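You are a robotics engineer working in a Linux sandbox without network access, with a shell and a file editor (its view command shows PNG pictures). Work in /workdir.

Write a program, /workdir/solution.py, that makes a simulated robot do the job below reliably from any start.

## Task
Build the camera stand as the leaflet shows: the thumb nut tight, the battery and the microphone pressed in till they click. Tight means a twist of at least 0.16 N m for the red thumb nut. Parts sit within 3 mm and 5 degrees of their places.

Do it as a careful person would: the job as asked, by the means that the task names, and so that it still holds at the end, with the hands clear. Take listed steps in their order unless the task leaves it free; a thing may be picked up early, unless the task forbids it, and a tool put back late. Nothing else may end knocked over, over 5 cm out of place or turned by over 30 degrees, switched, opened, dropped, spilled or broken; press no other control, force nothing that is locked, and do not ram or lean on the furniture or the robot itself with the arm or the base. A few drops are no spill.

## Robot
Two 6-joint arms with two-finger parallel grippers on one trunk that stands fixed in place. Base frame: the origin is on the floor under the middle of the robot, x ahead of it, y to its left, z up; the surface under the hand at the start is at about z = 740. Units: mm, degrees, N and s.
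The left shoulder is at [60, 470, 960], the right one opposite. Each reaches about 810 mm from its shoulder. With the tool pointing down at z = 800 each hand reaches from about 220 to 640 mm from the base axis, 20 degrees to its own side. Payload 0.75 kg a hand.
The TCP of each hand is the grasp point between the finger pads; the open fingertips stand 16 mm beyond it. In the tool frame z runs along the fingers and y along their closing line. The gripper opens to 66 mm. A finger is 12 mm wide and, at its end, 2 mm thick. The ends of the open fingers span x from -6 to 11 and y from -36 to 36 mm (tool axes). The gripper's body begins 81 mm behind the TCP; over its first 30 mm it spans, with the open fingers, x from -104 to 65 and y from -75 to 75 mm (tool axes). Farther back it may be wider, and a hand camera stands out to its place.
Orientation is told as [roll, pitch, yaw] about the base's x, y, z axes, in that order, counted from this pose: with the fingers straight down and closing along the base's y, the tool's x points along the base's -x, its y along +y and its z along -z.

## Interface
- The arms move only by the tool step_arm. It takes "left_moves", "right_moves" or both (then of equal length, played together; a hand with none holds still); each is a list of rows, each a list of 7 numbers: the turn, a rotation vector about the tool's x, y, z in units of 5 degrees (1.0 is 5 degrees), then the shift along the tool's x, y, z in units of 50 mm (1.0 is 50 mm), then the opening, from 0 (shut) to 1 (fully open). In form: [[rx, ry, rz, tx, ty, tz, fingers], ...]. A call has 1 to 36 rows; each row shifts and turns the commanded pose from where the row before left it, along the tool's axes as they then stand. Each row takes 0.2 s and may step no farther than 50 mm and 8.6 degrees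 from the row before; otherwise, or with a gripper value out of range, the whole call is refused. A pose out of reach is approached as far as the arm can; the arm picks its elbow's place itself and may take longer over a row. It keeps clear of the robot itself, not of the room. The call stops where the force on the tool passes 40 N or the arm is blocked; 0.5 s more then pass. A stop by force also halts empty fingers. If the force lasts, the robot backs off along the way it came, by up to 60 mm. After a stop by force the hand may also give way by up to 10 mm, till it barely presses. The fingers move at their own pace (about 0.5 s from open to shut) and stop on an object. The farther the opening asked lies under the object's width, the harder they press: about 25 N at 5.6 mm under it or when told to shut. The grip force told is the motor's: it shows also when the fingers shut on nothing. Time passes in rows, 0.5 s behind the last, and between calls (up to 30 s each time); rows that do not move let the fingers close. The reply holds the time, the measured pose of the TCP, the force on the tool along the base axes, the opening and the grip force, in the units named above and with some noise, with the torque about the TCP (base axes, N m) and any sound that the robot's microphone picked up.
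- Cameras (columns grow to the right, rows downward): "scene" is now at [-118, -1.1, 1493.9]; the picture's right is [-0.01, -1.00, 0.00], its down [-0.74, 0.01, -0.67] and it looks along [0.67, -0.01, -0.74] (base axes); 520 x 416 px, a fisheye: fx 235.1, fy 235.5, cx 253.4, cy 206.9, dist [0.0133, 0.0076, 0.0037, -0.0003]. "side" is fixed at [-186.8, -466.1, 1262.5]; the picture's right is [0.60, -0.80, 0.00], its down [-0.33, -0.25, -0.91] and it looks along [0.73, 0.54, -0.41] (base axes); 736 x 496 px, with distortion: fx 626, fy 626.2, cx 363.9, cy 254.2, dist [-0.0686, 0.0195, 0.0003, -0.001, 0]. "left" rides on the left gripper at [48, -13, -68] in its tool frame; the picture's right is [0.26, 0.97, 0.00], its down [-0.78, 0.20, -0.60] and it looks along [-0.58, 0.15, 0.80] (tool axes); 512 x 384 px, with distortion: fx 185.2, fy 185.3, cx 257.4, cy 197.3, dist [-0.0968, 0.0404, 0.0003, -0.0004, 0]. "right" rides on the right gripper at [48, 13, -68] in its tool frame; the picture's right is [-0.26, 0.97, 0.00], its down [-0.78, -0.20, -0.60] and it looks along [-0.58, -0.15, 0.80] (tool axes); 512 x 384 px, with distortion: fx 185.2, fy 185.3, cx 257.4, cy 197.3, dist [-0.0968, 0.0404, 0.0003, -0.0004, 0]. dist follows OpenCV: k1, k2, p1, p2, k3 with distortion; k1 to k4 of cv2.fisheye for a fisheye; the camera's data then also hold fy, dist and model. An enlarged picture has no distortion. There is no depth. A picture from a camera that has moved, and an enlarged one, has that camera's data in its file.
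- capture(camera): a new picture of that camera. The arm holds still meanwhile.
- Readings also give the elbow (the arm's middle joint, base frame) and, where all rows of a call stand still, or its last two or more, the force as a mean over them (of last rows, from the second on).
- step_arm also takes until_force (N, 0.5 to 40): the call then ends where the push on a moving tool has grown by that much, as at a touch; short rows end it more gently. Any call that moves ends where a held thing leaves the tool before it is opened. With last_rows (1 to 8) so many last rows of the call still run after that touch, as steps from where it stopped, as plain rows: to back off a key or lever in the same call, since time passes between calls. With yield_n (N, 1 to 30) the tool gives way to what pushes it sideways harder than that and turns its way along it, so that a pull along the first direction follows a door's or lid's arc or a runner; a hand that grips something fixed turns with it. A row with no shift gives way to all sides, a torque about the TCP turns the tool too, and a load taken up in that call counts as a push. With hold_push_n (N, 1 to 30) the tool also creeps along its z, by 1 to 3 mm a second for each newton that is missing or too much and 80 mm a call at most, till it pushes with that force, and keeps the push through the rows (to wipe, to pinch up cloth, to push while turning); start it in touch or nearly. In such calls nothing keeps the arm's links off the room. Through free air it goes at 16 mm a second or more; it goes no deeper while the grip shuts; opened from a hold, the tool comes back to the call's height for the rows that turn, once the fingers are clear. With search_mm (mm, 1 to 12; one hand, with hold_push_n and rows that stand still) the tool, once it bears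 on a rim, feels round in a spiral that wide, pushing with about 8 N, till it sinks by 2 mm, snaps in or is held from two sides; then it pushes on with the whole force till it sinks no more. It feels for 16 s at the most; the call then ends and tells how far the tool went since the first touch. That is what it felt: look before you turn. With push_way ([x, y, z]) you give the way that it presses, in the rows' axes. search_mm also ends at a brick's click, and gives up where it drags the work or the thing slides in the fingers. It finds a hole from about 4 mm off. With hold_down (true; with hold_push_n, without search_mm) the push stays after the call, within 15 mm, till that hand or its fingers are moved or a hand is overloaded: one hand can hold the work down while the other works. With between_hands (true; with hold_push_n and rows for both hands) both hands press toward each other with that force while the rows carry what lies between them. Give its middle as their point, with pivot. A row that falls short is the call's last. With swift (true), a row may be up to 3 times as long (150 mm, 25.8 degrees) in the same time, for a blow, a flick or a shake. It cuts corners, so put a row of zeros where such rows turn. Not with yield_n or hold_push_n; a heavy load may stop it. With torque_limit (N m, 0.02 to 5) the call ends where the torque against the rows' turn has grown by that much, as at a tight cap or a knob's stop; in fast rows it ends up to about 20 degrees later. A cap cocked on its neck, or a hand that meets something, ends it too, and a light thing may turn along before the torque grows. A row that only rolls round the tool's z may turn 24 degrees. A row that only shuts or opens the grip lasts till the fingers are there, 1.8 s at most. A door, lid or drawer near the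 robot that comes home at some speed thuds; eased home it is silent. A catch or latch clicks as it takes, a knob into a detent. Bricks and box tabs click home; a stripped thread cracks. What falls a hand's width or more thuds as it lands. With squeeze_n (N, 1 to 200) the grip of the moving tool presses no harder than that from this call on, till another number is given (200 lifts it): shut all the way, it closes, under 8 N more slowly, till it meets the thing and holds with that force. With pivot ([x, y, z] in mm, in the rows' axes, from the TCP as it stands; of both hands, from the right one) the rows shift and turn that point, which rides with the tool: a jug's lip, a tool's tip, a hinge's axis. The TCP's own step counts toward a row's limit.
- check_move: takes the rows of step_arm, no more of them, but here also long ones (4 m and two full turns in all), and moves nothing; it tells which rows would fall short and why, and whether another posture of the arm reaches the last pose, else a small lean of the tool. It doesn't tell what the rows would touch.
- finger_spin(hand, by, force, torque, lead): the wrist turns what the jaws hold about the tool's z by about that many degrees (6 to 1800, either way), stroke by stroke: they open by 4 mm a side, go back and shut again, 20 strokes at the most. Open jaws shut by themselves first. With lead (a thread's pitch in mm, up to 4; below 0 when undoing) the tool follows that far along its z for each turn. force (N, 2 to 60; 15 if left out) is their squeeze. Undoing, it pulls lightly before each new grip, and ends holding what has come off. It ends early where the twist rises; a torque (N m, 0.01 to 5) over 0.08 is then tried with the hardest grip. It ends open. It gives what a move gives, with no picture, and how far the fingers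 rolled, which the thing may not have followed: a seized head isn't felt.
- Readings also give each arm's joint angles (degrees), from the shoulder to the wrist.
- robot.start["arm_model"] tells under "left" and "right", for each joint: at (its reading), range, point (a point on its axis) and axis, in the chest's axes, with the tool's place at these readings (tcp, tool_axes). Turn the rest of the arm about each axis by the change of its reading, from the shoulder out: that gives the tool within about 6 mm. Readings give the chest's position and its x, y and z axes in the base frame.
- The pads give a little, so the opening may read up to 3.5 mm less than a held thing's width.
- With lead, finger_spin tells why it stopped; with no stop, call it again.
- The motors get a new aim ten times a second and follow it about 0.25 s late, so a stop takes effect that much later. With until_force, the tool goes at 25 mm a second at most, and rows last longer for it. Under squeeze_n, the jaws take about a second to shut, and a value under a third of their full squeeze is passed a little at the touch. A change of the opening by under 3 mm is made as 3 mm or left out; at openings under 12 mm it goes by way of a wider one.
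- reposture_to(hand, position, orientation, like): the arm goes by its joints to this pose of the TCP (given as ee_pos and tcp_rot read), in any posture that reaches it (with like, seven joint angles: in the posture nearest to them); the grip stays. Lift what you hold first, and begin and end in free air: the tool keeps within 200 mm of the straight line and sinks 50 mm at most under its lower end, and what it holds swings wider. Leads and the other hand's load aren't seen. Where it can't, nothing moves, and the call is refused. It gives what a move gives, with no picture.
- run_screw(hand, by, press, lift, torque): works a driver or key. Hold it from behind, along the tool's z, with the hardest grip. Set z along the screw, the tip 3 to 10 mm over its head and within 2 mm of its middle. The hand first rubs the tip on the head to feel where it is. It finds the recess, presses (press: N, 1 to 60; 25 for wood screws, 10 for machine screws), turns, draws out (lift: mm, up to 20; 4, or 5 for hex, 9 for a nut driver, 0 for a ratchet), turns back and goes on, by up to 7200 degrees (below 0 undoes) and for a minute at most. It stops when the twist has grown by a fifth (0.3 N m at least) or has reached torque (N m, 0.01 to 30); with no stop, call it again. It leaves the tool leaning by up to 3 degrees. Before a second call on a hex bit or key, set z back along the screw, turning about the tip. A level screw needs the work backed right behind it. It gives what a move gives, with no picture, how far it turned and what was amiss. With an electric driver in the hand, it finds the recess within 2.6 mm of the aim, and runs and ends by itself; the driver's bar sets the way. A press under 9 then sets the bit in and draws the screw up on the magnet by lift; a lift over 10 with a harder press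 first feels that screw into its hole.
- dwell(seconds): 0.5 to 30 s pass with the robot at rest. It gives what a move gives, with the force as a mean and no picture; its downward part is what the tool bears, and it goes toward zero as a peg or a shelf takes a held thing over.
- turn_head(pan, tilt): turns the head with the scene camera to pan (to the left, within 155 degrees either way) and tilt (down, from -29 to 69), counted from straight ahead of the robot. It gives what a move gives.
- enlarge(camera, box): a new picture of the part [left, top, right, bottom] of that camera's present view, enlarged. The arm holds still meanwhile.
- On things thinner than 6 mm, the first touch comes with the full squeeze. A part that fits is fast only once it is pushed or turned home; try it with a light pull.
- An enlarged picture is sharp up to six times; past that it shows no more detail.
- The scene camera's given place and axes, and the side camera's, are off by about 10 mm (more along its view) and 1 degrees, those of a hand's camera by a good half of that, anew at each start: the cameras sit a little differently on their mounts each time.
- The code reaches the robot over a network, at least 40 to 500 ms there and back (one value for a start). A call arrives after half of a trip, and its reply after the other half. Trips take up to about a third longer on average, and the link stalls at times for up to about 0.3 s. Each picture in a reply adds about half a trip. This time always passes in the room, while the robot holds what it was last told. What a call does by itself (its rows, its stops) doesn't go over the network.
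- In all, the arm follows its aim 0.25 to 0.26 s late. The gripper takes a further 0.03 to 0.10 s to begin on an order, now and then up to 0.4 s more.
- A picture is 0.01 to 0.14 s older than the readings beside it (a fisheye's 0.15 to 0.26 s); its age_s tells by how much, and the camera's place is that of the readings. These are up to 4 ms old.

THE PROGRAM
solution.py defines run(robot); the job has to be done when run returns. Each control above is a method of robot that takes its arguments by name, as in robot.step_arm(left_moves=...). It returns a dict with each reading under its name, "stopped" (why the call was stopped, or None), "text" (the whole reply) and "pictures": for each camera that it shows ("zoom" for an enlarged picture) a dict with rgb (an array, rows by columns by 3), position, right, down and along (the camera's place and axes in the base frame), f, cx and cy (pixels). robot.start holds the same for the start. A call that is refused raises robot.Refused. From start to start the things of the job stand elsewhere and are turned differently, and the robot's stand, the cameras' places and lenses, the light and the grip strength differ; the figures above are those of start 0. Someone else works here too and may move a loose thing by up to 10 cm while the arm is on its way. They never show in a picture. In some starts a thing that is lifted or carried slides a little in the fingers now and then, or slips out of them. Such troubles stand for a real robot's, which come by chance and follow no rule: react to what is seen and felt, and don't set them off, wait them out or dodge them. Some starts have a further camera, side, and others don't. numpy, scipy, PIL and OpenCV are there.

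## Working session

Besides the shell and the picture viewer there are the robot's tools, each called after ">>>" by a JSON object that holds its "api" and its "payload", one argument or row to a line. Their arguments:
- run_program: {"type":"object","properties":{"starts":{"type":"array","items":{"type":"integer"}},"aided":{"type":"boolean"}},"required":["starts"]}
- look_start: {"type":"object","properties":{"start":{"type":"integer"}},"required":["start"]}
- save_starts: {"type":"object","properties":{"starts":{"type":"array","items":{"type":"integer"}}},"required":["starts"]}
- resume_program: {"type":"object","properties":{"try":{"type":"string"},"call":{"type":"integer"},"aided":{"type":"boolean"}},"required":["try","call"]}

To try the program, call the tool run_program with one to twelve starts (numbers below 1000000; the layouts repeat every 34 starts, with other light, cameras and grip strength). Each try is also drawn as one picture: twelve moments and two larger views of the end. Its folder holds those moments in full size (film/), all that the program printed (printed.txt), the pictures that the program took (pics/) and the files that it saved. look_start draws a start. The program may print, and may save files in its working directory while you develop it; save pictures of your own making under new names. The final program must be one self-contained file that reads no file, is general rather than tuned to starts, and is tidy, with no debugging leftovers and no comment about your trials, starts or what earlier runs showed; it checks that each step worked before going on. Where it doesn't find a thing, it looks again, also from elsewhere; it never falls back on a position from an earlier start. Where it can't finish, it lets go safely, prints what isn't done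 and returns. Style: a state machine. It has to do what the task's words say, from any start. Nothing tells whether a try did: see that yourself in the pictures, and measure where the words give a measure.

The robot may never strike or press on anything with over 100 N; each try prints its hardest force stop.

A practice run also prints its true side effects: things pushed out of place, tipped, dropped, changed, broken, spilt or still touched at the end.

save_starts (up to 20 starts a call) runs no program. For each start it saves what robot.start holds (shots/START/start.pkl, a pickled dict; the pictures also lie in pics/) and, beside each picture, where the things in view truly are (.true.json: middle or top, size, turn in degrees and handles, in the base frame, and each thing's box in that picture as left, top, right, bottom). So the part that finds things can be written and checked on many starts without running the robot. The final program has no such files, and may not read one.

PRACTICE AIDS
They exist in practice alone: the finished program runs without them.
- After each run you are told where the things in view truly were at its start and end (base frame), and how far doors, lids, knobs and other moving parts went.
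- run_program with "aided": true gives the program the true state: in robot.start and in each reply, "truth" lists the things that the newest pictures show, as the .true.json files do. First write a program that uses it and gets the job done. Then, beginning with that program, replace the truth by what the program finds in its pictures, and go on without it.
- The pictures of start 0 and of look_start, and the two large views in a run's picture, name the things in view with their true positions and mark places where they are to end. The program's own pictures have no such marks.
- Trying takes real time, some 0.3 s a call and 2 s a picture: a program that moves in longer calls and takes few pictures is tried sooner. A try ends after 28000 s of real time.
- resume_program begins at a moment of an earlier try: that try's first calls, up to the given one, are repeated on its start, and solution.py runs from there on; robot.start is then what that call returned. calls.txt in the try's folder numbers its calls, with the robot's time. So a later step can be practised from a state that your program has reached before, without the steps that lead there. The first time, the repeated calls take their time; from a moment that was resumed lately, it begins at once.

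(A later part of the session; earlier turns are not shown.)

```bash
cd /workdir && sed -n 360,680p src/80_job.py
```

```text
    def follow_foot(self, views):
        """Brings the stand's pose up to date if its foot has been shifted or turned on the mat."""
        foot, best, socket = self.foot, (0.0, self.foot.pose), apply(self.foot.pose, (*SOCKET, FOOT))
        for turn, mm, degrees in [(0, 2, 1), (0, 12, 8)] + [(turn, 45, 12) for turn in range(0, 360, 15)]:
            bodies, prior = self.bodies(), {foot: spread((mm, mm, 0.05), (0.05, 0.05, degrees))}
            for body in bodies.values():
                if foot in body.nodes:
                    body.pose = twist(np.r_[np.zeros(3), turn * UP], socket) @ body.pose
            score = Fit(views, list(bodies.values()), prior, socket).solve(foot, foot).matched(bodies[foot])[0]
            if score > best[0] + 0.08 and np.linalg.norm(apply(bodies[foot].pose, (*SOCKET, FOOT)) - socket) < 110:
                best = score, bodies[foot].pose
            if best[0] > 0.66:
                break
        distance, angle = gap(foot.pose, best[1])
        if distance > 1.5 or angle > 0.6:
            motion = frame(rot_z(log_rot(best[1][:3, :3])[2]), best[1][:3, 3] * [1, 1, 0]) @ inv(foot.pose)
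            for part in self.parts:
                if part.seated or part.threaded:
                    part.pose = motion @ part.pose

    def calibrate(self):
        """Each hand looks at its fingertips and at the board from a few poses."""
        relief = self.relief()
        for arm in self.arms:
            arm.opening = 44.0
            looks, tips = [], []
            for x, y, tilt, roll in ((-60, 230, 10, 0), (-50, 130, 30, 50), (-40, 130, 30, -50)):
                spot = np.array([x, -y * arm.side, 170.0])
                way = np.degrees(np.arctan2(*(spot - arm.shoulder)[1::-1]))
                R = rot_z(way) @ rot_y(-tilt) @ np.diag([-1.0, 1, -1]) @ rot_z(roll)
                self.travel(arm, np.clip(arm.joints(frame(R, spot)), *JOINT_RANGE), relief)
                looks.append((arm.q, self.rig.hand_view(arm)))
                tips.append(self.rig.hand_view(arm, cube((3, 0, 2), (20, 45, 20))))
            fit = Fit(tips, [Body(fingertips_mesh(arm.width), np.eye(4))], {"hand": spread(4.5, 0.4)},
                      arm.camera[:3, 3]).solve("hand").solve("hand")
            arm.mount_error = fit.motion("hand")
            for q, view in looks:
                view.pose = arm.mount_error @ view.pose
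                view.cover(fingers_mesh(arm.width), np.eye(4), 3)
                view.pose = arm.calibration.pose(q) @ view.pose
                H, doubt = arm.calibration.forecast(q, view.pose[:3, 3])
                fit = Fit([view], [BOARD, Body(self.foot.mesh, self.foot.pose)], {"hand": doubt}, view.pose[:3, 3],
                          count=500).solve("hand").solve("hand")
                if fit.matched()[0] > 0.35:
                    arm.calibration.learn(H, doubt, *fit.found("hand"))
                arm.calibration.moved(60)
            self.park(arm)
        return self.survey

    def survey(self):
        """With both hands out of the way, checks what is built and finds what is not."""
        for arm in self.arms:
            self.park(arm)
        self.move = None
        views = self.table_views(spread(0.5, 0.1))
        self.follow_foot(views)
        for part in map(self.kit.get, EASIEST_FIRST):
            carries = any(other.base is part and (other.seated or other.threaded) for other in self.parts)
            if not (carries or part.felt):
                self.track(part, views)
        if self.battery.pose is not None and not self.battery.seated:
            close = self.rig.scene_view(cube(self.battery.middle(), 40))
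            read_label(self.battery, [close], scenery(self.bodies(self.battery)))
        waiting = [part for part in self.parts if not part.seated]
        if not waiting or self.tries[waiting[0]] >= TRIES or self.setbacks >= SETBACKS:
            return None
        self.part = next((part for part in waiting if part.pose is None and not self.searches[part]), waiting[0])
        return self.take_nut if self.part.threaded else self.search if self.part.pose is None else self.plan

    def search(self):
        """Looks for a part with the hands' cameras; each search looks from another side and is less choosy.

        What it finds is then looked at from all sides. It skips places at which the part has been missed twice."""
        part, earlier, others = self.part, self.searches[self.part], scenery(self.bodies(self.part))
        barred = [a for a, b in itertools.combinations(self.barred[part], 2) if np.linalg.norm(a - b) < 25]
        self.tries[part] += 1
        self.searches[part] += 1
        for spot in LOOKOUTS if part.pose is None else [part.middle()[:2]] + LOOKOUTS:
            views = self.look_out(spot, SIDES[earlier % 3])
            score, pose = find(part, views, others, barred)
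            if score > max(0.45 - 0.05 * earlier * (part.pose is None), 0.3):
                part.pose = pose
                views += [view for side in SIDES for view in self.look_out(part.middle()[:2], side)]
                part.found_at(best_of([(score / 3, pose), find(part, views, others, barred)])[1])
                return self.survey
        del self.barred[part][:1]
        if not (earlier and self.may_feel()):
            raise Setback(f"the {part.name} is not to be seen")
        return self.feel

    def feel(self):
        """Feels for a part where cloth may hide it, touch by touch, with the shut fingertips.

        An arm goes all the way down till it has met the part or the table once, which tells its true height."""
        part, self.move = self.part, None
        hunch, relief, levelled = Hunch(part, self.covered), self.relief(part), set()
        for _ in range(TOUCHES):
            arm, tool = hunch.next_touch(self.arms, relief)
            depth, leeway = (TOUCH_TO, 4.5) if arm in levelled else (hunch.height + 10, 7.5)
            self.make_way_for(arm)
            arm.opening = 0.0
            self.travel(arm, arm.joints(shift(z=TOUCH_FROM) @ tool), relief)
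            held_up = arm.lower(shift(z=3 - depth) @ tool, SHUT_TIPS, depth - 3) > -3
            height = apply(arm.pose, SHUT_TIPS)[2]
            hit = held_up and abs(height - hunch.height) < leeway
            if hit or held_up and height < leeway:
                arm.calibration.learn_height(arm.q, SHUT_TIPS, hunch.height * hit)
                levelled.add(arm)
            hunch.touched(arm.pose, hit)
            self.touches[part] += 1
            arm.line(shift(z=TOUCH_FROM + max(hunch.height - height, 0)) @ arm.pose)
            if (pose := hunch.pose()) is not None:
                part.found_at(pose, felt=True)
                return self.survey
        part.left_its_place()
        raise Setback(f"the {part.name} is neither to be seen nor to be felt")

    # ------------------------------------------------------------ states: moving a part

    def plan(self):
        """Chooses the next pick and place; where there is none, the part that is due gets a closer look."""
        self.tries[self.part] += 1
        self.move = self.planner.next_move(self.part, self.things())
        if self.move is None:
            print(f"No hand can bring the {self.part.name} to its place from where it seems to lie.")
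            return self.search
        self.part = self.move.part
        self.make_way_for(self.move.arm)
        return self.reach

    def reach(self):
        """Goes to just before the part, and closes in on it by looking from close by."""
        arm, part, planned = self.move.arm, self.part, self.part.pose
        arm.opening = self.opening(part.pose @ self.move.grasp)
        self.travel(arm, arm.joints(part.pose @ self.move.grasp @ shift(z=-BACK_OFF)), self.relief())
        for back, doubt in ((25, spread(5, 6)), (0, spread(1.5, 2))):
            seen, hidden = self.look_closely(arm, doubt)
            covered = np.any(np.abs(self.covered - complex(*part.middle()[:2])) < 3)
            if back and covered and hidden and self.may_feel() and not (seen or part.felt):
                return self.feel
            if not (seen or hidden or part.felt):
                self.barred[part].append(part.middle())
                part.left_its_place()
                raise Setback(f"the {part.name} is not where it was")
            distance, angle = gap(planned @ self.move.grasp, part.pose @ self.move.grasp)
            if distance > 20 or angle > 15:
                raise Setback(f"the {part.name} lies otherwise than it seemed")
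            arm.move(part.pose @ self.move.grasp @ shift(z=-back), slack=4 if back else 1.5)
        return self.grasp

    def grasp(self):
        arm, part = self.move.arm, self.part
        arm.grip(0)
        self.barred[part] = self.barred[part] + [part.middle()] if arm.width < EMPTY else []
        self.grip, self.move.origin, self.rig.clicked = inv(self.move.grasp), part.pose, False
        part.left_its_place()
        self.lift()
        return self.carry

    def carry(self):
        arm, part = self.move.arm, self.part
        above = part.travel + 25 if self.move.final else 40
        self.travel(arm, arm.joints(self.tool_for(self.move.target, above)), self.relief())
        self.check_hold()
        self.move.target = self.look_at_held()
        tool = self.tool_for(self.move.target, 0)
        planned, needed = discomfort(arm.joints(np.array([self.move.target @ self.move.grasp, tool])))
        clearance = self.relief().clearance(tool[None], *gripper_points(round(arm.width)))[0]
        if clearance < -3 or planned < 1 and needed == np.inf:
            raise Setback(f"the {part.name} has slid too far in the jaws")
        return self.fit if self.move.final else self.lay

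    def lay(self):
        """Sets the part down on the mat, to take it anew."""
        target = self.move.target
        self.bring(target, 5, slack=3)
        self.lower(target, 0)
        self.part.pose = target
        self.let_go(self.move.arm)
        return self.survey

    def fit(self):
        """Lines the part up over its seat and lowers it in; where it stands on the rim it hops aside."""
        part = self.part
        self.bring(self.move.target, part.travel + 14, slack=3)
        for number, hop in enumerate(HOPS):
            self.bring(shift(*hop) @ self.move.target, part.travel + HOVER, slack=2)
            self.check_hold()
            if number < 3 or number % 4 == 3:
                self.move.target = self.look_at_held()
            target = shift(*hop) @ self.move.target
            self.bring(target, part.travel + HOVER - 0.5)
            height = self.lower(target, part.travel)
            if height > part.travel - part.entry:
                height = self.wiggle(target, 2)
            if height < part.travel - part.entry:
                self.move.target = target
                return {"click": self.press, "thread": self.start_thread}.get(part.fastening, self.sink)
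        raise Setback(f"the {part.name} does not go in")

    def sink(self):
        """Works a part that has entered its seat all the way down."""
        target = self.move.target
        for force in (3, 4, 6, 8):
            if self.height(target) > 1.5 and self.lower(target, np.inf) > 1.5:
                self.wiggle(target, force)
        return self.release

    def press(self):
        """Presses the part in till it clicks; if it does not, once more with a fresh and higher grip."""
        arm, target = self.move.arm, self.move.target
        if not self.push_home(target):
            arm.grip(self.opening(arm.pose))
            arm.move(shift(z=3) @ target @ self.move.grasp, slack=2)
            arm.grip(0)
            self.grip = inv(arm.pose) @ shift(z=1) @ target
            self.check_hold()
            if not (self.rig.clicked or self.push_home(target)):
                self.part.ink[0] -= INK
                raise Setback(f"the {self.part.name} does not click")
        return self.release

    def start_thread(self):
        """Gives the nut its first stroke under a light push, and lets it stand on the thread."""
        part, arm = self.part, self.move.arm
        part.pose = self.move.target @ shift(z=self.height(self.move.target))
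        self.to_turn = THREAD
        self.stroke(inv(self.grip), push=2.0, most=95)
        part.threaded = self.height(self.move.target) < part.travel - 1
        if not part.threaded:
            raise Setback(f"the {part.name} does not take the thread")
        self.let_go(arm)
        return self.take_nut

    def take_nut(self):
        """Goes to the threaded nut with the grasp that makes the longest strokes."""
        part = self.part
        part.pose = shift(*part.pose[:3, 3])
        self.tries[part] += 1
        self.move = self.planner.strokes(part, self.things())
        arm, part.pose = self.move.arm, self.move.target
        self.make_way_for(arm)
        arm.opening = STROKE_OPENING
        self.travel(arm, arm.joints(part.pose @ self.move.grasp @ shift(z=-BACK_OFF)), self.relief())
        arm.line(part.pose @ self.move.grasp @ shift(z=-20))
        return self.screw

    def screw(self):
        """Looks how far the nut has come, and gives it about a turn more, stroke by stroke."""
        part, move, arm = self.part, self.move, self.move.arm
        offset = self.look_at_seat(arm)[:3, 3]
        if np.hypot(*offset[:2]) > 4 or offset[2] > part.travel + 2:
            raise Setback(f"the {part.name} is not on its thread")
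        self.to_turn = np.clip(self.to_turn, *((offset[2] + np.array([-1.5, 1.0])) * 360 / PITCH))
        move.looks += 1
        if move.looks > 14:
            raise Setback(f"the {part.name} does not get tight")
        begin, enough = frame(move.target[:3, :3], part.pose[:3, 3]), self.to_turn - 360
        while self.to_turn > enough:
            part.pose = begin
            arm.move(begin @ move.grasp, slack=2.5)
            arm.grip(0)
            if arm.width < move.width - 5:
                raise Setback(f"the jaws have missed the {part.name}")
            path, tight = self.stroke(move.grasp, push=5.0)
            if tight and self.to_turn > 2 * CAREFUL_FROM:
                self.to_turn = 2 * CAREFUL_FROM
                raise Setback(f"the {part.name} resists before the end of its thread")
            if tight:
                return self.release
            arm.ease()
            arm.grip(STROKE_OPENING)
            arm.follow(path[::-1], speed=40)
            begin = frame(begin[:3, :3], part.pose[:3, 3])
        return self.screw

    def release(self):
        """Lets go of the part and, unless its click has told so, checks that it is in its place."""
        arm, part = self.move.arm, self.part
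        enough = FAINT if self.holding() or part.threaded else 2 * FAINT
        if self.grip is not None:
            part.pose = arm.pose @ self.grip
        self.let_go(arm)
        if not self.clicked_home():
            on_axis = shift(z=part.anchor[2])
            distance, angle = gap(on_axis, self.look_at_seat(arm, enough) @ on_axis)
            if distance > 3 or angle > (8 if part.threaded else 4):
                raise Setback(f"the {part.name} does not sit right")
            if part.fastening and not part.threaded:
                raise Setback(f"the {part.name} is in its place but not fastened")
        part.pose, part.seated = part.place(), True
        return self.survey

    def recover(self):
        """Puts down what is held, or draws the empty hand back, and starts afresh.

        A part that has clicked home, or has left the jaws over its seat, is checked there."""
        move, part = self.move, self.part
        if move is None:
            return self.start if self.rig.scene is None else self.survey
        arm = move.arm
        move.failures += 1
        self.planner.blame(move)
        if self.grip is not None and move.failures < 4 and not part.threaded:
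            over_seat = move.final and gap(arm.pose @ self.grip, move.target)[0] < part.travel + 30
            if self.clicked_home() or over_seat and not self.holding():
                return self.release
        if self.holding() and not part.threaded:
            arm.ease()
            if move.failures < 4:
                self.lift()
                self.move = self.planner.laying(move, inv(self.grip), self.things(part))
                return self.carry
            self.set_down()
        if not arm.parked and move.failures < 6:
            self.let_go(arm)
        return self.survey


def run(robot):
    Job(robot).run()
```

```bash
cd /workdir && cat src/60_arm.py
```

```text
# ---------------------------------------------------------------- the arms
# Joints: waist, shoulder, elbow, forearm roll, wrist pitch, wrist roll.

UPPER_ARM, FOREARM, HAND = 305.85, 300.0, 199.72
TOOL_AXES = np.array([[0, 0, 1.0], [0, 1, 0], [-1, 0, 0]])
# The range that moves are planned in, and the one that the motors accept.
JOINT_RANGE = np.array([[-60, -90, 30, -150, 14, -165], [130, 68, 160, 150, 118, 165]], float)
JOINT_LIMITS = np.array([[-170, -98, 15, -168, -100, -168], [170, 70, 175, 168, 124, 168]], float)
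STIFFNESS = np.array([43, 265, 227, 20, 37, 10.4])
# How far a joint trails its aim: by friction, by friction per metre of lever, and by sag per metre of lever.
DRAG = np.array([0.11, 0.02, 0.02, 0.06, 0.1, 0.07])
LOAD_DRAG = np.array([0, 1.5, 0.85, 0, 0, 0])
SAG = np.array([0, 2.6, 1.6, 7.2, 0.8, 0])
# How exactly a joint makes a small step, and the errors of a pose that weigh alike.
STEP_SCATTER = np.array([0.09, 0.2, 0.12])
TOLERANCE = np.array([0.4, 0.4, 1.0, 0.55, 0.55, 0.55])
# The motors ignore turns of the tool below about half a degree, so every other row rolls by this much.
FLICK = np.array([0, 0, 0, 0, 0, 0.8])
FULL_OPENING, EMPTY = 66.0, 0.8
PINCH = np.array([3.5, 0.0, 8.0])


class Setback(Exception):
    """A step did not work out; the job goes on from a fresh look at the table."""


class Linkage:
    """The nominal geometry of one arm, in the base frame."""

    def __init__(self, side):
        self.signs = np.array([side, 1, 1, side, 1, side])
        self.shoulder = np.array([60.0, -470.0 * side, 960.0])

    def links(self, q):
        """Elbow, wrist and tool pose."""
        q = np.asarray(q, float) * self.signs
        waist = rot_z(q[..., 0])
        elbow = self.shoulder + UPPER_ARM * (waist @ rot_y(q[..., 1] - 78.77))[..., 0]
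        forearm = waist @ rot_y(q[..., 1] + q[..., 2] - 90)
        wrist = elbow + FOREARM * forearm[..., 0]
        R = forearm @ rot_x(q[..., 3]) @ rot_y(q[..., 4]) @ rot_x(q[..., 5]) @ TOOL_AXES
        return elbow, wrist, frame(R, wrist + HAND * R[..., 2])

    def forward(self, q):
        return self.links(q)[2]

    def inverse(self, T):
        """Joints for a tool pose, elbow up; the arm is nearly straight where the pose is too far off."""
        x, y, z = np.moveaxis(T[..., :3, 3] - HAND * T[..., :3, 2] - self.shoulder, -1, 0)
        out = np.hypot(x, y)
        bend = np.arccos(np.clip((out ** 2 + z ** 2 - UPPER_ARM ** 2 - FOREARM ** 2) / (2 * UPPER_ARM * FOREARM),
                                 -1, 0.997))
        rise = np.arctan2(z, out) + np.arctan2(FOREARM * np.sin(bend), UPPER_ARM + FOREARM * np.cos(bend))
        waist, bend, rise = np.degrees([np.arctan2(y, x), bend, rise])
        M = np.swapaxes(rot_z(waist) @ rot_y(bend - rise), -1, -2) @ T[..., :3, :3] @ TOOL_AXES.T
        wrist = np.degrees([np.arctan2(M[..., 1, 0], -M[..., 2, 0]), np.arccos(np.clip(M[..., 0, 0], -1, 1)),
                            np.arctan2(M[..., 0, 1], M[..., 0, 2])])
        return np.stack([waist, 78.77 - rise, bend + 11.23, *wrist], -1) * self.signs

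    def rates(self, q, point):
        """Metres that a point of the tool moves, along x, y and z, per radian of each joint."""
        T = self.forward(np.asarray(q)[..., None, :] + 0.01 * np.r_[np.zeros((1, 6)), np.eye(6)])
        places = T[..., :3, :3] @ np.asarray(point, float) + T[..., :3, 3]
        return (places[..., 1:, :] - places[..., :1, :]) / np.radians(10)

    def levers(self, q):
        """The levers with which the hand's weight acts on the joints."""
        return self.rates(q, (0, 0, -130))[..., 2]


class Calibration:
    """A Kalman estimate of where the tool truly is in the world, given the joint readings.

    Its errors: joint offsets, joint sag, a twist of the arm's foot, and a rest that holds only nearby.
    """
    NEARBY = np.array([1.5, 1.5, 1.5, 0.5, 0.5, 0.5])

    def __init__(self, linkage):
        self.linkage, self.base = linkage, np.eye(4)
        self.errors = np.zeros(24)
        self.doubt = np.diag(np.r_[1, 1, 1.2, 2.5, 2, 1.5, 0, 1, 1, 4, 4, 0, 9, 9, 9, 0.8, 0.8, 0.8, self.NEARBY] ** 2)

    def bias(self, q, errors):
        return errors[:6] + errors[6:12] * self.linkage.levers(q)

    def ends(self, errors):
        return self.base @ twist(errors[12:18], self.linkage.shoulder), twist(errors[18:], np.zeros(3))

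    def pose(self, q, errors=None):
        errors = self.errors if errors is None else errors
        foot, tip = self.ends(errors)
        return foot @ self.linkage.forward(q + self.bias(q, errors)) @ tip

    def joints(self, T, exact=True):
        foot, tip = self.ends(self.errors)
        true = self.linkage.inverse(inv(foot) @ T @ inv(tip))
        q = true - self.errors[:6]
        for _ in range(2 * exact):
            q = true - self.bias(q, self.errors)
        return q

    def forecast(self, q, centre):
        """How the tool's twist about centre depends on the errors, and its covariance."""
        T = self.pose(q)
        H = np.array([twist_between(T, self.pose(q, self.errors + 0.01 * e), centre) for e in np.eye(24)]).T * 100
        return H, H @ self.doubt @ H.T + spread(0.1, 0.03)

    def learn(self, H, before, x, after):
        """Takes in a fit that found the twist x and narrowed its covariance from before to after."""
        gain = self.doubt @ H.T @ np.linalg.inv(before)
        self.errors = self.errors + gain @ x
        self.doubt = self.doubt - gain @ (before - after) @ gain.T

    def learn_height(self, q, point, height):
        """Takes in that a point of the tool is truly at this height."""
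        centre = apply(self.pose(q), point)
        H, doubt = self.forecast(q, centre)
        gain = doubt[2] / (doubt[2, 2] + 0.1)
        self.learn(H, doubt, gain * (height - centre[2]), doubt - np.outer(gain, doubt[2]))

    def moved(self, degrees):
        keep = np.r_[np.ones(18), np.full(6, np.exp(-degrees / 60))]
        self.errors = self.errors * keep
        self.doubt = self.doubt * np.outer(keep, keep)
        self.doubt[18:, 18:] += np.diag(self.NEARBY ** 2 * (1 - keep[-1] ** 2) + self.NEARBY ** 2 * 0.01)


class Arm:
    """Moves one soft arm to poses in the world, leading its joints by their friction and sag."""

    def __init__(self, rig, name):
        self.rig, self.name, self.side = rig, name, -1 if name == "left" else 1
        self.linkage = Linkage(self.side)
        self.calibration = Calibration(self.linkage)
        self.q, self.trim = None, np.zeros(6)
        self.read(rig.robot.start)
        self.lose_aim()
        self.opening = FULL_OPENING
        self.camera = inv(self.told) @ camera_pose(rig.lens[name])
        self.mount_error = np.eye(4)
        self.parked = False

    def read(self, reply):
        R = Rotation.from_euler("xyz", reply[self.name + "_tcp_rot"], degrees=True).as_matrix()
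        self.told = frame(R @ np.diag([-1.0, 1, -1]), reply[self.name + "_ee_pos"])
        self.width, self.force = reply[self.name + "_width"], np.array(reply[self.name + "_force"])
        self.torque = np.array(reply[self.name + "_torque"])
        before, self.q = self.q, self.linkage.inverse(self.told)
        travel = 0.0 if before is None else np.abs(self.q - before).max()
        if travel > 0.5:
            self.calibration.moved(travel)
            self.trim *= np.exp(-travel / 150)

    @property
    def pose(self):
        return self.calibration.pose(self.q)

    @property
    def shoulder(self):
        return apply(self.calibration.base, self.linkage.shoulder)

    @property
    def upright_torque(self):
        """The torque about the vertical; the wrist's roll, which reads most smoothly, has extra weight."""
        way = UP + self.told[:3, 2] * self.told[2, 2]
        return self.torque @ way / way[2]

    def joints(self, T):
        return self.calibration.joints(T)

    def jacobian(self, point):
        """The twist about a point of the tool per degree of each joint."""
        poses = self.calibration.pose(self.q + 0.01 * np.r_[np.zeros((1, 6)), np.eye(6)])
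        return np.array([twist_between(poses[0], T, apply(poses[0], point)) for T in poses[1:]]).T * 100

    def drag(self, q):
        return DRAG + LOAD_DRAG * np.abs(self.linkage.levers(q))

    def at_ease(self, q):
        """The aim that holds the joints at q, with their friction idle."""
        return q + SAG * self.linkage.levers(q) + self.trim

    def strain(self, force, point, q=None):
        """How far the joints give when a point of the tool presses with this force."""
        return np.degrees(self.linkage.rates(self.q if q is None else q, point) @ force / STIFFNESS)

    def command(self, aims, **options):
        """Sends the aim through these joint positions."""
        aims = np.clip(aims, *JOINT_LIMITS)
        self.rest, rows = aims[-1], []
        for T in self.linkage.forward(aims + np.outer(np.arange(len(aims))[::-1] % 2, -FLICK * self.side)):
            start = self.aim
            distance, angle = gap(start, T)
            count = int(max(distance / 48, angle / 8.3)) + 1
            for k in range(count):
                following = blend(start, T, (k + 1) / count)
                D, self.aim = inv(self.aim) @ following, following
                rows.append([float(a) for a in (*log_rot(D[:3, :3]) / 5, *D[:3, 3] / 50, self.opening / FULL_OPENING)])
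        self.parked = False
        for k in range(0, len(rows), 36):
            reply = self.rig.call("step_arm", **{self.name + "_moves": rows[k:k + 36]}, **options)
            if reply["stopped"]:
                self.lose_aim()
                raise Setback(f"the {self.name} arm was stopped: {reply['stopped']}")

    def lose_aim(self):
        self.rest = self.at_ease(self.q)
        self.aim, self.aim_known = self.linkage.forward(self.rest), False

    def regain_aim(self):
        """Makes the commanded pose known again; needs free air."""
        if not self.aim_known:
            angles = Rotation.from_matrix(self.aim[:3, :3] @ np.diag([-1.0, 1, -1])).as_euler("xyz", degrees=True)
            self.rig.call("reposture_to", hand=self.name, position=self.aim[:3, 3].tolist(),
                          orientation=angles.tolist(), like=np.insert(self.q, 2, 0).tolist())
            self.aim_known = True

    def follow(self, path, speed=25.0):
        """Moves along joint positions, gently at both ends, by at most about speed mm a row."""
        path = np.vstack([self.q, path])
        places = self.linkage.forward(path)[:, :3, 3]
        steps = np.maximum(np.linalg.norm(np.diff(places, axis=0), axis=1), 4 * np.abs(np.diff(path, axis=0)).max(1))
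        along = np.r_[0, np.cumsum(steps + 1e-6)]
        t = np.linspace(0, 1, int(1.5 * along[-1] / speed) + 3)
        path = np.array([np.interp(along[-1] * t * t * (3 - 2 * t), along, joint) for joint in path.T]).T
        way, ways = np.zeros(6), []
        for change in np.diff(path, axis=0):
            way = np.clip(way + change / 0.05, -1, 1)
            ways.append(way)
        path, ways = np.r_[path[1:], path[[-1, -1, -1]]], np.r_[ways, [way, 0 * way, 0 * way]]
        self.command(self.at_ease(path) + ways * self.drag(path))

    def line(self, goal, speed=12.0):
        """Moves the tool straight to a pose."""
        start = self.pose
        distance, angle = gap(start, goal)
        count = int(max(distance / 8, angle / 3)) + 1
        path = self.joints(np.array([blend(start, goal, (k + 1) / count) for k in range(count)]))
        if np.abs(np.diff(np.vstack([self.q, path]), axis=0)).max() > 45 or path[:, 1].max() > 70.5:
            raise Setback(f"the {self.name} arm cannot go straight on")
        self.follow(path, speed)

    def error(self, goal, point):
        return twist_between(self.pose, goal, apply(self.pose, point))

    def correction(self, error, point):
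        """The joint step that best makes up for an error; it spares the coarse joints where it can."""
        J, wanted, steps = self.jacobian(point) / TOLERANCE[:, None], error / TOLERANCE, []
        for coarse in itertools.product((0, 1), repeat=3):
            step = np.linalg.lstsq(J * np.r_[coarse, 1, 1, 1], wanted, rcond=1e-3)[0] * np.r_[coarse, 1, 1, 1]
            steps.append((np.sum((wanted - J @ step) ** 2) + np.sum((J[:, :3] * STEP_SCATTER * coarse) ** 2), step))
        return min(steps, key=lambda entry: entry[0])[1]

    def nudge(self, step):
        """Turns the joints by a small step: their aim overshoots by their friction and comes back."""
        rest = self.rest + step
        self.command([rest + np.clip(step / 0.05, -1, 1) * self.drag(self.q)] * 2 + [rest] * 2)

    def settle(self, goal, point=PINCH, slack=1.0):
        """Nudges the joints till a point of the tool, in free air, stands as it would at a nearby pose."""
        lag = np.zeros(3)
        for _ in range(8):
            error = self.error(goal, point)
            if np.all(np.abs(error) < slack * TOLERANCE * [1, 1, 1.5, 1.3, 1.3, 1.3]):
                break
            step = self.correction(error * min(0.8, 4 / np.linalg.norm(error[:3])), point)
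            lag += (self.jacobian(point) @ step - error)[:3]
            self.nudge(step)
            lag += self.error(goal, point)[:3]
            if np.linalg.norm(lag) > 6:
                self.ease()
                return
        self.trim = np.clip(self.trim + self.rest - self.at_ease(self.q), -1, 1)

    def move(self, goal, point=PINCH, slack=1.0):
        """Takes a point of the tool to where it is at a pose; a light touch ends the move early."""
        if np.any(np.abs(self.error(goal, point)) > 3):
            self.line(goal)
        x, y, z = self.error(goal, point)[:3]
        if np.hypot(x, y) > 8 or not -8 < z < 15:
            raise Setback(f"something is in the way of the {self.name} hand")
        self.settle(goal, point, slack)

    def downward(self, point):
        """The joint step that lowers a point of the tool by a millimetre, and the lead that it takes."""
        step = np.linalg.lstsq(self.jacobian(point), [0, 0, -1, 0, 0, 0], rcond=1e-3)[0]
        return step, np.clip(step / 0.03, -1, 1) * self.drag(self.q)

    def steer(self, error, point):
        """The step of the wrist's joints that makes up for a sideways error."""
        weights = np.array([1, 1, 0, 0.5, 0.5, 1]) / TOLERANCE
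        J = self.jacobian(point)[:, 3:] * weights[:, None]
        return np.r_[0, 0, 0, np.linalg.lstsq(J, error * weights, rcond=1e-3)[0]]

    def lower(self, goal, point, touch, way=UP):
        """Lowers a point of the tool till it is held up, or is below where it is at the goal; gives its height.

        Down to the height of the first touch it is steered toward the line that leads from the goal along way."""
        aim, height, lag = self.rest, -self.error(goal, point)[:3] @ way, 0.0
        while lag < 6 and height > -3:
            down, lead = self.downward(point)
            pace = 1.5 if abs(height - touch) < 5 else 2.5
            aim = aim + pace * down
            if height > touch + 0.7:
                aim += 0.6 * self.steer(self.error(shift(*height * way) @ goal, point), point)
            self.command([aim + lead] * 2)
            height, before = -self.error(goal, point)[:3] @ way, height
            lag = max(0.0, lag + pace - 0.2 - (before - height))
        return height

    def ease(self):
        self.command([self.at_ease(self.q)] * 2)

    def grip(self, opening, **options):
        self.opening = float(np.clip(opening, 0, FULL_OPENING))
        self.command([self.rest] * 4, **options)


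class Rig:
    """The robot: passes the readings of each call on to the arms, and takes the pictures."""

    def __init__(self, robot):
        self.robot, self.lens, self.clicked = robot, robot.start["pictures"], False
        self.arms = [Arm(self, "left"), Arm(self, "right")]
        self.base, self.scene = np.eye(4), None

    def call(self, control, **arguments):
        try:
            reply = getattr(self.robot, control)(**arguments)
        except self.robot.Refused as refusal:
            raise Setback(f"{control} was refused: {refusal}") from refusal
        for arm in self.arms:
            arm.read(reply)
        heard = [line for line in reply["text"].splitlines() if line.startswith("heard")]
        self.clicked |= any(word in line for line in heard for word in ("snap", "click"))
        return reply

    def face_table(self):
        self.call("turn_head", pan=0, tilt=45)
        self.scene = self.robot.capture(camera="scene")["pictures"]["scene"]

    def enlarged(self, camera, uv=None):
        """An undistorted picture of what lies at these pixels, or of all that the camera sees."""
        size = np.array(self.lens[camera]["rgb"].shape[1::-1])
        low, high = np.zeros(2), size
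        if uv is not None:
            shape = size / size[0] if camera != "scene" else np.ones(2)
            half = shape * np.clip((np.ptp(uv, axis=0) / shape).max(), size[0] / 6, size[1]) / 2
            middle = np.clip((uv.min(0) + uv.max(0)) / 2, half, size - half)
            low, high = middle - half, middle + half
        return self.robot.enlarge(camera=camera, box=[int(a) for a in (*low, *high)])["pictures"]["zoom"]

    def scene_view(self, points):
        """The head camera's view of these points of the world."""
        local = apply(inv(self.base @ camera_pose(self.scene)), points)
        off_axis = np.arctan2(np.linalg.norm(local[:, :2], axis=1), local[:, 2])
        uv = unit(local[:, :2]) * off_axis[:, None] * self.scene["f"] + [self.scene["cx"], self.scene["cy"]]
        picture = self.enlarged("scene", uv)
        return View(picture, self.base @ camera_pose(picture), ("scene",))

    def hand_view(self, arm, points=None):
        """A hand camera's view of these points of the tool's frame; its pose is in that frame, too."""
        uv = None
        if points is not None:
            lens = self.lens[arm.name]
            local = apply(inv(arm.mount_error @ arm.camera), points)
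            uv = local[:, :2] / np.maximum(local[:, 2:], 20) * lens["f"] + [lens["cx"], lens["cy"]]
        picture = self.enlarged(arm.name, uv)
        return View(picture, arm.mount_error @ inv(arm.told) @ camera_pose(picture), ("hand",))
```

```bash
cd /workdir && sed -n 72,135p src/70_plan.py; cat tools/debug.py; cat tools/debug_cfg.py; ls runs/054_start1025 runs/054_start1025/s
```

```text
    back = FINGERTIP - z
    hit = (back > -2) & (x > -2.5 - 0.36 * back) & (x < 9.5 + 0.31 * back) \
        & (np.abs(y) > width / 2 + 2 + 0.07 * back) & (np.abs(y) < width / 2 + 14 + 0.38 * back)
    for box in HOUSING:
        hit |= np.all((points > box[::2] - 12) & (points < box[1::2] + 12), 1)
    return hit.any()


class Relief:
    """The heights of all that stands on the table, widened by each of the rooms."""

    def __init__(self, things, room=ROOM):
        grid = CORNER + CELL * np.moveaxis(np.indices(CELLS), 0, -1)
        behind, along = np.moveaxis((grid - LEAFLET.pose[:2, 3]) @ LEAFLET.pose[:2, :2], -1, 0)
        leaflet = np.clip((behind + 8) / np.tan(np.radians(LEAFLET_LEAN)), 0, 280) * (np.abs(along) < 218)
        top = np.maximum(ground(grid), leaflet).astype(np.float32)
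        for part, pose in things.items():
            points = apply(pose, np.r_[part.skin, part.corners])
            np.maximum.at(top, self.cells(points), points[:, 2])
        discs = [cv2.getStructuringElement(cv2.MORPH_ELLIPSE, (2 * int(max(r, 0) / CELL) + 1,) * 2) for r in room]
        self.tops = np.array([cv2.dilate(top, disc) + 0.7 * r for disc, r in zip(discs, room)], np.float32)
        self.top = cv2.dilate(top, np.ones((3, 3), np.uint8))

    @staticmethod
    def cells(points):
        ij = np.clip((points[..., :2] - CORNER) / CELL + 0.5, 0, CELLS - 1).astype(int)
        return ij[..., 0], ij[..., 1]

    def clearance(self, poses, points, rooms):
        """For each pose, by how much these points clear what is under them."""
        poses = poses.astype(np.float32)
        placed = points.astype(np.float32) @ np.swapaxes(poses[:, :3, :3], 1, 2) + poses[:, None, :3, 3]
        return (placed[..., 2] - self.tops[(rooms,) + self.cells(placed)]).min(1)

    def play(self, tools, width):
        """For each pose of the tool, how much wider than width its jaws can come and go; 0 if it has no room."""
        plays = np.zeros(len(tools))
        live = np.flatnonzero(self.clearance(tools, *gripper_points(round(width))) > 0)
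        for play in PLAYS:
            points = gripper_points(round(min(width + play, FULL_OPENING)))
            for back in (0, 15, 40):
                live = live[self.clearance(tools[live] @ shift(z=-back), *points) > 0]
            plays[live] = play
        return plays

    def arm_clearance(self, arm, q, width, load=None):
        """The clearance of an arm at these joint positions, with the points of what it holds."""
        elbow, wrist, _ = arm.linkage.links(q)
        poses = arm.calibration.pose(q)
        points, rooms = gripper_points(round(width))
        if load is not None:
            points, rooms = np.r_[points, load], np.r_[rooms, np.ones(len(load), int)]
        forearm = wrist[:, None] + np.linspace(0, 1, 7)[:, None] * (elbow - wrist)[:, None]
        forearm = apply(arm.calibration.base, forearm)
        in_base = inv(arm.calibration.base) @ poses
        ahead, above = (in_base[:, k, :3] @ points.T + in_base[:, k, 3:] - edge for k, edge in zip((0, 2), PLATFORM))
        return np.min([self.clearance(poses, points, rooms),
                       (forearm[..., 2] - self.tops[(3,) + self.cells(forearm)] - 15).min(1),
                       np.maximum(ahead, above + np.clip(ahead, -60, 0)).min(1)], 0)

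    def route(self, arm, goal, width, load=None):
        """A path of joint positions to the goal that keeps clear of everything."""
        def detours(q):
            T = arm.linkage.forward(q)


# ================= development wrapper (not part of the final program)
import time, pickle, traceback, os, builtins
np.set_printoptions(precision=2, suppress=True, linewidth=200)
_L = open('log.txt', 'w'); _J = {}; _N = [0]; _T0 = time.time()
def LOG(*a):
    j = _J.get('j'); t = _J.get('t', 0)
    builtins.print('%6.1f %4.0f' % (t, time.time() - _T0), *a, file=_L, flush=True)
def print(*a):
    LOG('PRINT', *a); builtins.print(*a)
def _overlay(v, bodies):
    im = (255 * (v.rgb / 255.) ** 0.7).astype(np.uint8)
    e = cv2.morphologyEx(v.hidden, cv2.MORPH_GRADIENT, np.ones((2, 2), np.uint8)); im[e > 0] = (0, 255, 255)
    for b in bodies:
        o = Outline(v, b, bodies, np.zeros(3), 5000)
        for u in o.uv: im[int(round(u[1])), int(round(u[0]))] = (255, 0, 255) if b.fitted else (255, 255, 0)
    return im
def _sheet(views, bodies, tag):
    ims = [_overlay(v, bodies) for v in views]; H = max(i.shape[0] for i in ims)
    im = np.hstack([np.pad(i, ((0, H - i.shape[0]), (0, 0), (0, 0))) for i in ims])
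    _N[0] += 1; os.makedirs('o', exist_ok=True); cv2.imwrite('o/%03d_%s.jpg' % (_N[0], tag), im[..., ::-1], [1, 92]); return _N[0]
def _name(b):
    for p in _J['j'].kit.values():
        if p.mesh is b.mesh: return p.name[:4]
    return 'brd' if b is BOARD else '?'
def _pose(T): return '%s t%.1f y%.0f' % (T[:3, 3].round(1), angle_between(T[:3, 2], UP), np.degrees(np.arctan2(T[1, 0], T[0, 0])))
_solve = Fit.solve
def solve(self, *s):
    r = _solve(self, *s)
    if 'hand' in self.slots:
        n = _sheet(self.views, self.bodies, 'fit')
        LOG('  fit#%d' % n, ' '.join('%s%s' % (getattr(k, 'name', k)[:5], self.x[v].round(1)) for k, v in self.slots.items() if np.abs(self.x[v]).max() > .15),
            ' '.join('%s %.2f/%.2f' % (_name(b), *self.matched(b)) for b in self.bodies if self.matched(b)[0]))
    return r
Fit.solve = solve
_weigh = weigh; _IN = [0]
def weigh(part, pose, views, others, *a, **k):
    r = _weigh(part, pose, views, others, *a, **k)
    if not _IN[0]:
        n = _sheet(views, [Body(part.mesh, r[1])] + others, 'weigh') if views[0].nodes == ('hand',) else 0
        LOG('  weigh#%d' % n, part.name, '%.2f' % r[0], _pose(r[1]), 'moved %.1f %.1f' % gap(pose, part.nearest_twin(r[1], pose)))
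    return r
_find = find
def find(part, views, others, *a, **k):
    _IN[0] = 1; r = _find(part, views, others, *a, **k); _IN[0] = 0
    LOG('  find', part.name, '%.2f' % r[0], None if r[1] is None else _pose(r[1])); return r
_call = Rig.call
def call(self, control, **k):
    r = _call(self, control, **k)
    extra = [l for l in r['text'].split('\n') if not l.startswith(('left_', 'right_', 'time_s', 'chest', 'head', 'stops so far')) and 'joints allow' not in l]
    if extra or r['stopped']: LOG('    !', control, r['stopped'] or extra)
    for a in self.arms:
        if np.linalg.norm(a.force) > 24: LOG('    force', a.name[0], a.force, 'tips at', apply(a.pose, (3.5, 0, 16)).round(1))
    _J['n'] = _J.get('n', 0) + 1; _J['t'] = r['time_s']
    return r
Rig.call = call
_follow = Arm.follow
def follow(self, path, *a, **k):
    _follow(self, path, *a, **k); e = self.rest - self.at_ease(self.q) + self.trim
    if np.abs(e).max() > DRIFT: LOG('  drift', self.name[0], e.round(1), 'q', self.q.round(), 'range', np.min(path, 0).round(), np.max(path, 0).round())
Arm.follow = follow
_settle = Arm.settle
def settle(self, goal, point=PINCH, slack=1.0):
    n = _J.get('n', 0); e0 = self.error(goal, point); _settle(self, goal, point, slack)
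    if slack < 2 or _J['n'] - n > 4: LOG('  settle', self.name[0], 'from', e0.round(1), 'to', self.error(goal, point).round(1), 'calls', _J['n'] - n)
Arm.settle = settle
def _trace(name):
    f = getattr(Job, name)
    def g(self, *a, **k):
        arm = self.move.arm; c = arm.command; rows = []
        target = a[0] if a and np.shape(a[0]) == (4, 4) else self.move.target
        def command(*b, **kk):
            c(*b, **kk)
            if self.grip is not None:
                D = inv(target) @ arm.pose @ self.grip; rows.append((target[:3, :3] @ D[:3, 3], target[:3, :3] @ log_rot(D[:3, :3]), arm.force, arm.torque, arm.width))
        arm.command = command
        try: return f(self, *a, **k)
        finally:
            del arm.command
            if rows:
                LOG('    ' + name, 'z', ' '.join('%.1f' % r[0][2] for r in rows), '| Fz', ' '.join('%.0f' % r[2][2] for r in rows[-9:]))
                r = rows[-1]; LOG('      end', r[0].round(1), r[1].round(1), 'F', r[2], 'M', r[3], 'w', r[4])
    setattr(Job, name, g)
for _n in TRACE: _trace(_n)
_look = Job.look_at_held
def look_at_held(self, *a, **k):
    r = _look(self, *a, **k); p = self.part; held = self.move.arm.pose @ self.grip
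    LOG('  held: off', twist_between(r, held, r[:3, 3]).round(1), 'target moved', twist_between(self.move.target, r, r[:3, 3]).round(1), 'grip', twist_between(inv(self.move.grasp), self.grip, PINCH).round(1), 'w', self.move.arm.width); return r
Job.look_at_held = look_at_held
_las = Job.look_at_seat
def look_at_seat(self, arm, *a):
    r = _las(self, arm, *a); LOG('  at seat: off', twist_between(np.eye(4), r, np.array(self.part.anchor)).round(1), 'to turn %.0f' % self.to_turn); return r
Job.look_at_seat = look_at_seat
_stroke = Job.stroke; _RAW = []
def stroke(self, grasp, *a, **k):
    arm = self.move.arm; c = arm.command; rows = []; begin = self.part.pose; t0 = self.to_turn; _J['stroke'] = _J.get('stroke', 0) + 1
    def command(*b, **kk):
        c(*b, **kk); _RAW.append(dict(n=_J['stroke'], to_turn=self.to_turn, F=arm.force, M=arm.torque, q=arm.q, rest=arm.rest, pose=arm.pose, told=arm.told, grasp=grasp, begin=begin, side=arm.side, w=arm.width))
        D = inv(begin) @ arm.pose @ inv(grasp); rows.append((-np.degrees(np.arctan2(D[1, 0], D[0, 0])) % 360, arm.torque[2], *(begin[:3, :3] @ D[:3, 3])))
    arm.command = command
    try: return _stroke(self, grasp, *a, **k)
    finally:
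        del arm.command; R = np.array(rows).reshape(-1, 5); pickle.dump(_RAW, open('raw.pkl', 'wb'))
        if len(R): LOG('    stroke %.0f>%.0f' % (t0, self.to_turn), 'xyz', R[:, 2:].min(0).round(1), R[:, 2:].max(0).round(1), 'w', arm.width, 'Mz', ' '.join('%.0f' % (100 * r[1]) for r in R[-24:]), 'at', R[-5:, 0].round(1) if R[-1, 1] > .25 else '')
Job.stroke = stroke
class _Stop(Exception): pass
def _save(j, name):
    if name in ('plan', 'fit', 'screw', 'press', 'search', 'feel', 'take_nut', 'start_thread'):
        os.makedirs('s', exist_ok=True)
        st = dict(covered=j.covered, sightings={n: p.sightings for n, p in j.kit.items()}, leaflet=LEAFLET.pose, state=name, part=j.part.name, to_turn=j.to_turn, kit={n: (p.pose, p.seated, p.threaded) for n, p in j.kit.items()}, grip=j.grip, base=j.rig.base, scene={k: v for k, v in j.rig.scene.items() if k != 'rgb'},
                  move=j.move and (j.arms.index(j.move.arm), j.move.grasp, j.move.width, j.move.target, j.move.final, j.move.room), origin=j.move and j.move.origin, lens={n: {**p, 'rgb': p['rgb'][:, :, :0]} for n, p in j.rig.lens.items()},
                  arms=[{k: v for k, v in a.__dict__.items() if k not in ('rig', 'linkage', 'calibration', 'command')} for a in j.arms], cal=[(a.calibration.base, a.calibration.errors, a.calibration.doubt) for a in j.arms])
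        pickle.dump(st, open('s/%04d_%s_%s.pkl' % (_J['all'], name, j.part.name[:4]), 'wb'))
class _Count:
    def __init__(self, robot): self.r = robot; _J['all'] = 0
    def __getattr__(self, n):
        v = getattr(self.r, n)
        if n in ('start', 'Refused'): return v
        def g(*a, **k): _J['all'] += 1; return v(*a, **k)
        return g
def _resume(robot):
    import base64
    st = pickle.loads(base64.b64decode(RESUME))
    robot.r.start = dict(robot.r.start); robot.r.start['pictures'] = st['lens']
    j = _J['j'] = Job(robot); j.rig.base, j.rig.scene, j.grip, j.part = st['base'], st['scene'], st['grip'], j.kit[st['part']]
    for n, v in st['kit'].items(): j.kit[n].pose, j.kit[n].seated, j.kit[n].threaded = (*v, False)[:3]
    for p in j.parts:
        if p.seated: p.pose = p.place()
    j.covered = st['covered']
    for n, v in st['sightings'].items(): j.kit[n].sightings = v
    LEAFLET.pose = st.get('leaflet', LEAFLET.pose); j.to_turn = st.get('to_turn', 2160 - st.get('turned', 0.0))
    for a, d, c in zip(j.arms, st['arms'], st['cal']): a.__dict__.update(d); a.calibration.base, a.calibration.errors, a.calibration.doubt = c
    if st['move']: j.move = Move(j.part, j.arms[st['move'][0]], *(tuple(st['move'][1:]) + (ROOM,))[:5])
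    if st['move']: j.move.origin = st.get('origin')
    j.start = getattr(j, st['state']); return j
def _state(name):
    f = getattr(Job, name)
    def g(self):
        if name == STOP_AT or name == 'plan' and (STOP_AT == self.part.name or self.tries[self.part] >= MAX_TRIES): raise _Stop()
        _save(self, name); LOG('==', name, self.part.name if self.part else '', 'call', _J.get('n')); r = f(self)
        if name in ('plan', 'take_nut') and self.move:
            m = self.move; A, B = self.part.pose @ m.grasp, m.target @ m.grasp
            LOG('  move', m.part.name, m.arm.name, 'cost %.1f' % m.cost, 'snug' * (m.room == SNUG), 'w', m.width, 'final' if m.final else 'RELAY ' + _pose(m.target), 'tilts %.0f %.0f' % (angle_between(A[:3, 2], -UP), angle_between(B[:3, 2], -UP)), m.arm.joints(A).round(), m.arm.joints(B).round())
        if name == 'grasp': LOG('  width', self.move.arm.width)
        if name == 'calibrate':
            for a in self.arms: LOG('  mount', twist_between(np.eye(4), a.mount_error, a.camera[:3, 3]), 'errors', a.calibration.errors.round(1))
        return r
    setattr(Job, name, g)
for _n in STATES: _state(_n)
_ch = Job.check_hold
def check_hold(self):
    if not self.holding(): LOG('  width', self.move.arm.width)
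    _ch(self)
Job.check_hold = check_hold
_lu = read_label
def read_label(part, views, others):
    pose = part.pose; _lu(part, views, others); LOG('  ink', part.ink, 'turned %.0f' % gap(pose, part.pose)[1])
_po = print_on
def print_on(pose, views, others):
    r = _po(pose, views, others)
    if r: LOG('    print %.2f z%.1f' % (r, pose[2, 2]), [round(float(_po(pose, [v], others)), 2) for v in views], [int(angle_between(pose[:3, 2], v.pose[:3, 3] - pose[:3, 3])) for v in views])
    return r
_fl = find_leaflet
def find_leaflet(view):
    _IN[0] = 1; r = _fl(view); _IN[0] = 0; LOG('  leaflet#%d' % _sheet([view], [LEAFLET], 'leaf'), r, _pose(LEAFLET.pose)); return r
_tch = Hunch.touched
def touched(self, tool, hit):
    _tch(self, tool, hit); g = self.sample(2000); p = self.places[g]; m = complex(np.median(p.real), np.median(p.imag))
    LOG('    touch', apply(tool, SHUT_TIPS).round(1), 'HIT' * int(hit), 'best', np.round(m), '%.2f' % np.mean(abs(p - m) < 6.5))
_lh = Calibration.learn_height
def learn_height(self, q, point, height):
    a = apply(self.pose(q), point); _lh(self, q, point, height); d = apply(self.pose(q), point) - a
    if np.abs(d).max() > 1: LOG('    touch levelled by', d.round(1))
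Calibration.learn_height = learn_height
Hunch.touched = touched
_tv = Job.table_views
def table_views(self, *a):
    v = _tv(self, *a); _J['views'] = v; return v
Job.table_views = table_views
_sv = Job.survey
def survey(self):
    r = _sv(self); LOG('  survey#%d' % _sheet(_J['views'], list(self.bodies().values()), 'survey')); return r
Job.survey = survey
def run(robot):
    robot = _Count(robot); j = _J['j'] = _resume(robot) if RESUME else Job(robot)
    try: j.run()
    except _Stop: pass
    except Exception: LOG(traceback.format_exc()); builtins.print(traceback.format_exc()[-700:])
    LOG('END', {p.name: _pose(p.pose) for p in j.kit.values() if p.pose is not None}, 'base', inv(j.rig.base)[:3, 3])
    builtins.print('seated', [p.name[:4] for p in j.kit.values() if p.seated], 'tries', list(j.tries.values()), 'real %.0f' % (time.time() - _T0))
TRACE = ('lower', 'wiggle', 'push_home')
STATES = ('start', 'calibrate', 'survey', 'search', 'feel', 'plan', 'reach', 'grasp', 'carry', 'lay', 'fit', 'sink', 'press', 'start_thread', 'take_nut', 'screw', 'release', 'recover')
DRIFT = 1.5
runs/054_start1025:
calls.txt
film
film.png
log.txt
o
pics
printed.txt
raw.pkl
s
solution.py

runs/054_start1025/s:
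0039_plan_batt.pkl
0060_plan_batt.pkl
0078_fit_batt.pkl
0098_press_batt.pkl
0110_plan_colu.pkl
0127_fit_colu.pkl
0165_plan_arm.pkl
0185_fit_arm.pkl
0218_plan_thum.pkl
0234_fit_thum.pkl
0254_start_thread_thum.pkl
0260_take_nut_thum.pkl
0263_screw_thum.pkl
0301_screw_thum.pkl
0340_screw_thum.pkl
0381_screw_thum.pkl
0424_plan_coun.pkl
0458_plan_coun.pkl
0477_fit_coun.pkl
0513_plan_ring.pkl
0532_fit_ring.pkl
0566_plan_came.pkl
0590_search_came.pkl
0650_search_came.pkl
0690_plan_came.pkl
0690_search_came.pkl
0746_plan_came.pkl
0746_search_came.pkl
0813_plan_came.pkl
0813_search_came.pkl
0853_plan_came.pkl
0853_search_came.pkl
0869_plan_came.pkl
0869_search_came.pkl
0936_plan_came.pkl
0936_search_came.pkl
0976_plan_came.pkl
0976_search_came.pkl
```

```bash
cd /workdir && grep -n "came" runs/054_start1025/log.txt | head -40; wc -l runs/054_start1025/log.txt
```

```text
26:  99.1  272   find camera 0.53 [127.3  27.4   9.1] t1.7 y11
27:  99.1  312   find camera 0.52 [127.5  27.5   9.1] t1.3 y10
61: 211.8  552   weigh#0 camera 0.49 [127.2  27.3   9.4] t1.7 y11 moved 0.5 0.8
108: 304.5  636   weigh#0 camera 0.48 [127.2  27.3   9.4] t1.6 y11 moved 0.5 0.6
148: 393.3  722   weigh#0 camera 0.50 [127.1  27.4   9.4] t1.8 y11 moved 0.5 0.8
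187: 480.6  803   weigh#0 camera 0.52 [127.2  27.7   9.3] t2.2 y10 moved 0.5 0.9
260: 909.9 1201   weigh#0 camera 0.50 [127.2  27.7   9.3] t2.3 y10 moved 0.5 1.0
285: 986.9 1264   weigh#0 camera 0.52 [127.2  27.7   9.3] t2.2 y10 moved 0.4 0.9
323:1082.2 1353   weigh#0 camera 0.51 [127.2  27.7   9.2] t1.9 y10 moved 0.4 0.8
357:1178.7 1471   weigh#0 camera 0.41 [127.5  26.8   9.1] t0.7 y9 moved 0.7 1.7
363:1178.7 1473 == plan camera call 420
364:1178.7 1473   move camera left cost 2.2  w 60 final tilts 19 20 [ 22.  59.  47.  18.  65. -62.] [ 48.  33.  68. -16.  66.  53.]
365:1178.7 1473 == reach camera call 420
367:1215.3 1490   weigh#133 camera 0.60 [127.6  25.9   8.9] t0.7 y9 moved 1.6 1.4
369:1219.4 1493   weigh#135 camera 0.52 [128.2  25.4   7.9] t0.4 y9 moved 1.3 0.3
371:1232.0 1502 == grasp camera call 431
373:1233.5 1504 PRINT Setback: the jaws do not hold the camera.
374:1233.5 1504 == recover camera call 432
375:1239.9 1510 == survey camera call 435
377:1250.5 1521   find camera 0.00 None
383:1250.5 1525 == search camera call 437
385:1267.2 1534   find camera 0.00 None
387:1286.4 1545   find camera 0.00 None
389:1290.8 1549   find camera 0.00 None
391:1312.8 1564   find camera 0.00 None
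393:1336.4 1591   find camera 0.36 [144.4  12.2  38.7] t89.9 y-58
394:1336.4 1592   find camera 0.00 None
396:1363.8 1607   find camera 0.00 None
398:1383.5 1618   find camera 0.00 None
399:1383.5 1618   find camera 0.00 None
401:1390.5 1623   find camera 0.00 None
403:1414.3 1635   find camera 0.00 None
405:1435.9 1647   find camera 0.00 None
406:1435.9 1647 PRINT Setback: the camera is not to be seen.
407:1435.9 1647 == recover camera call 473
408:1435.9 1647 == survey camera call 473
410:1444.6 1662   find camera 0.00 None
416:1444.6 1667 == search camera call 474
418:1461.1 1676   find camera 0.00 None
420:1480.8 1688   find camera 0.00 None
652 runs/054_start1025/log.txt
```

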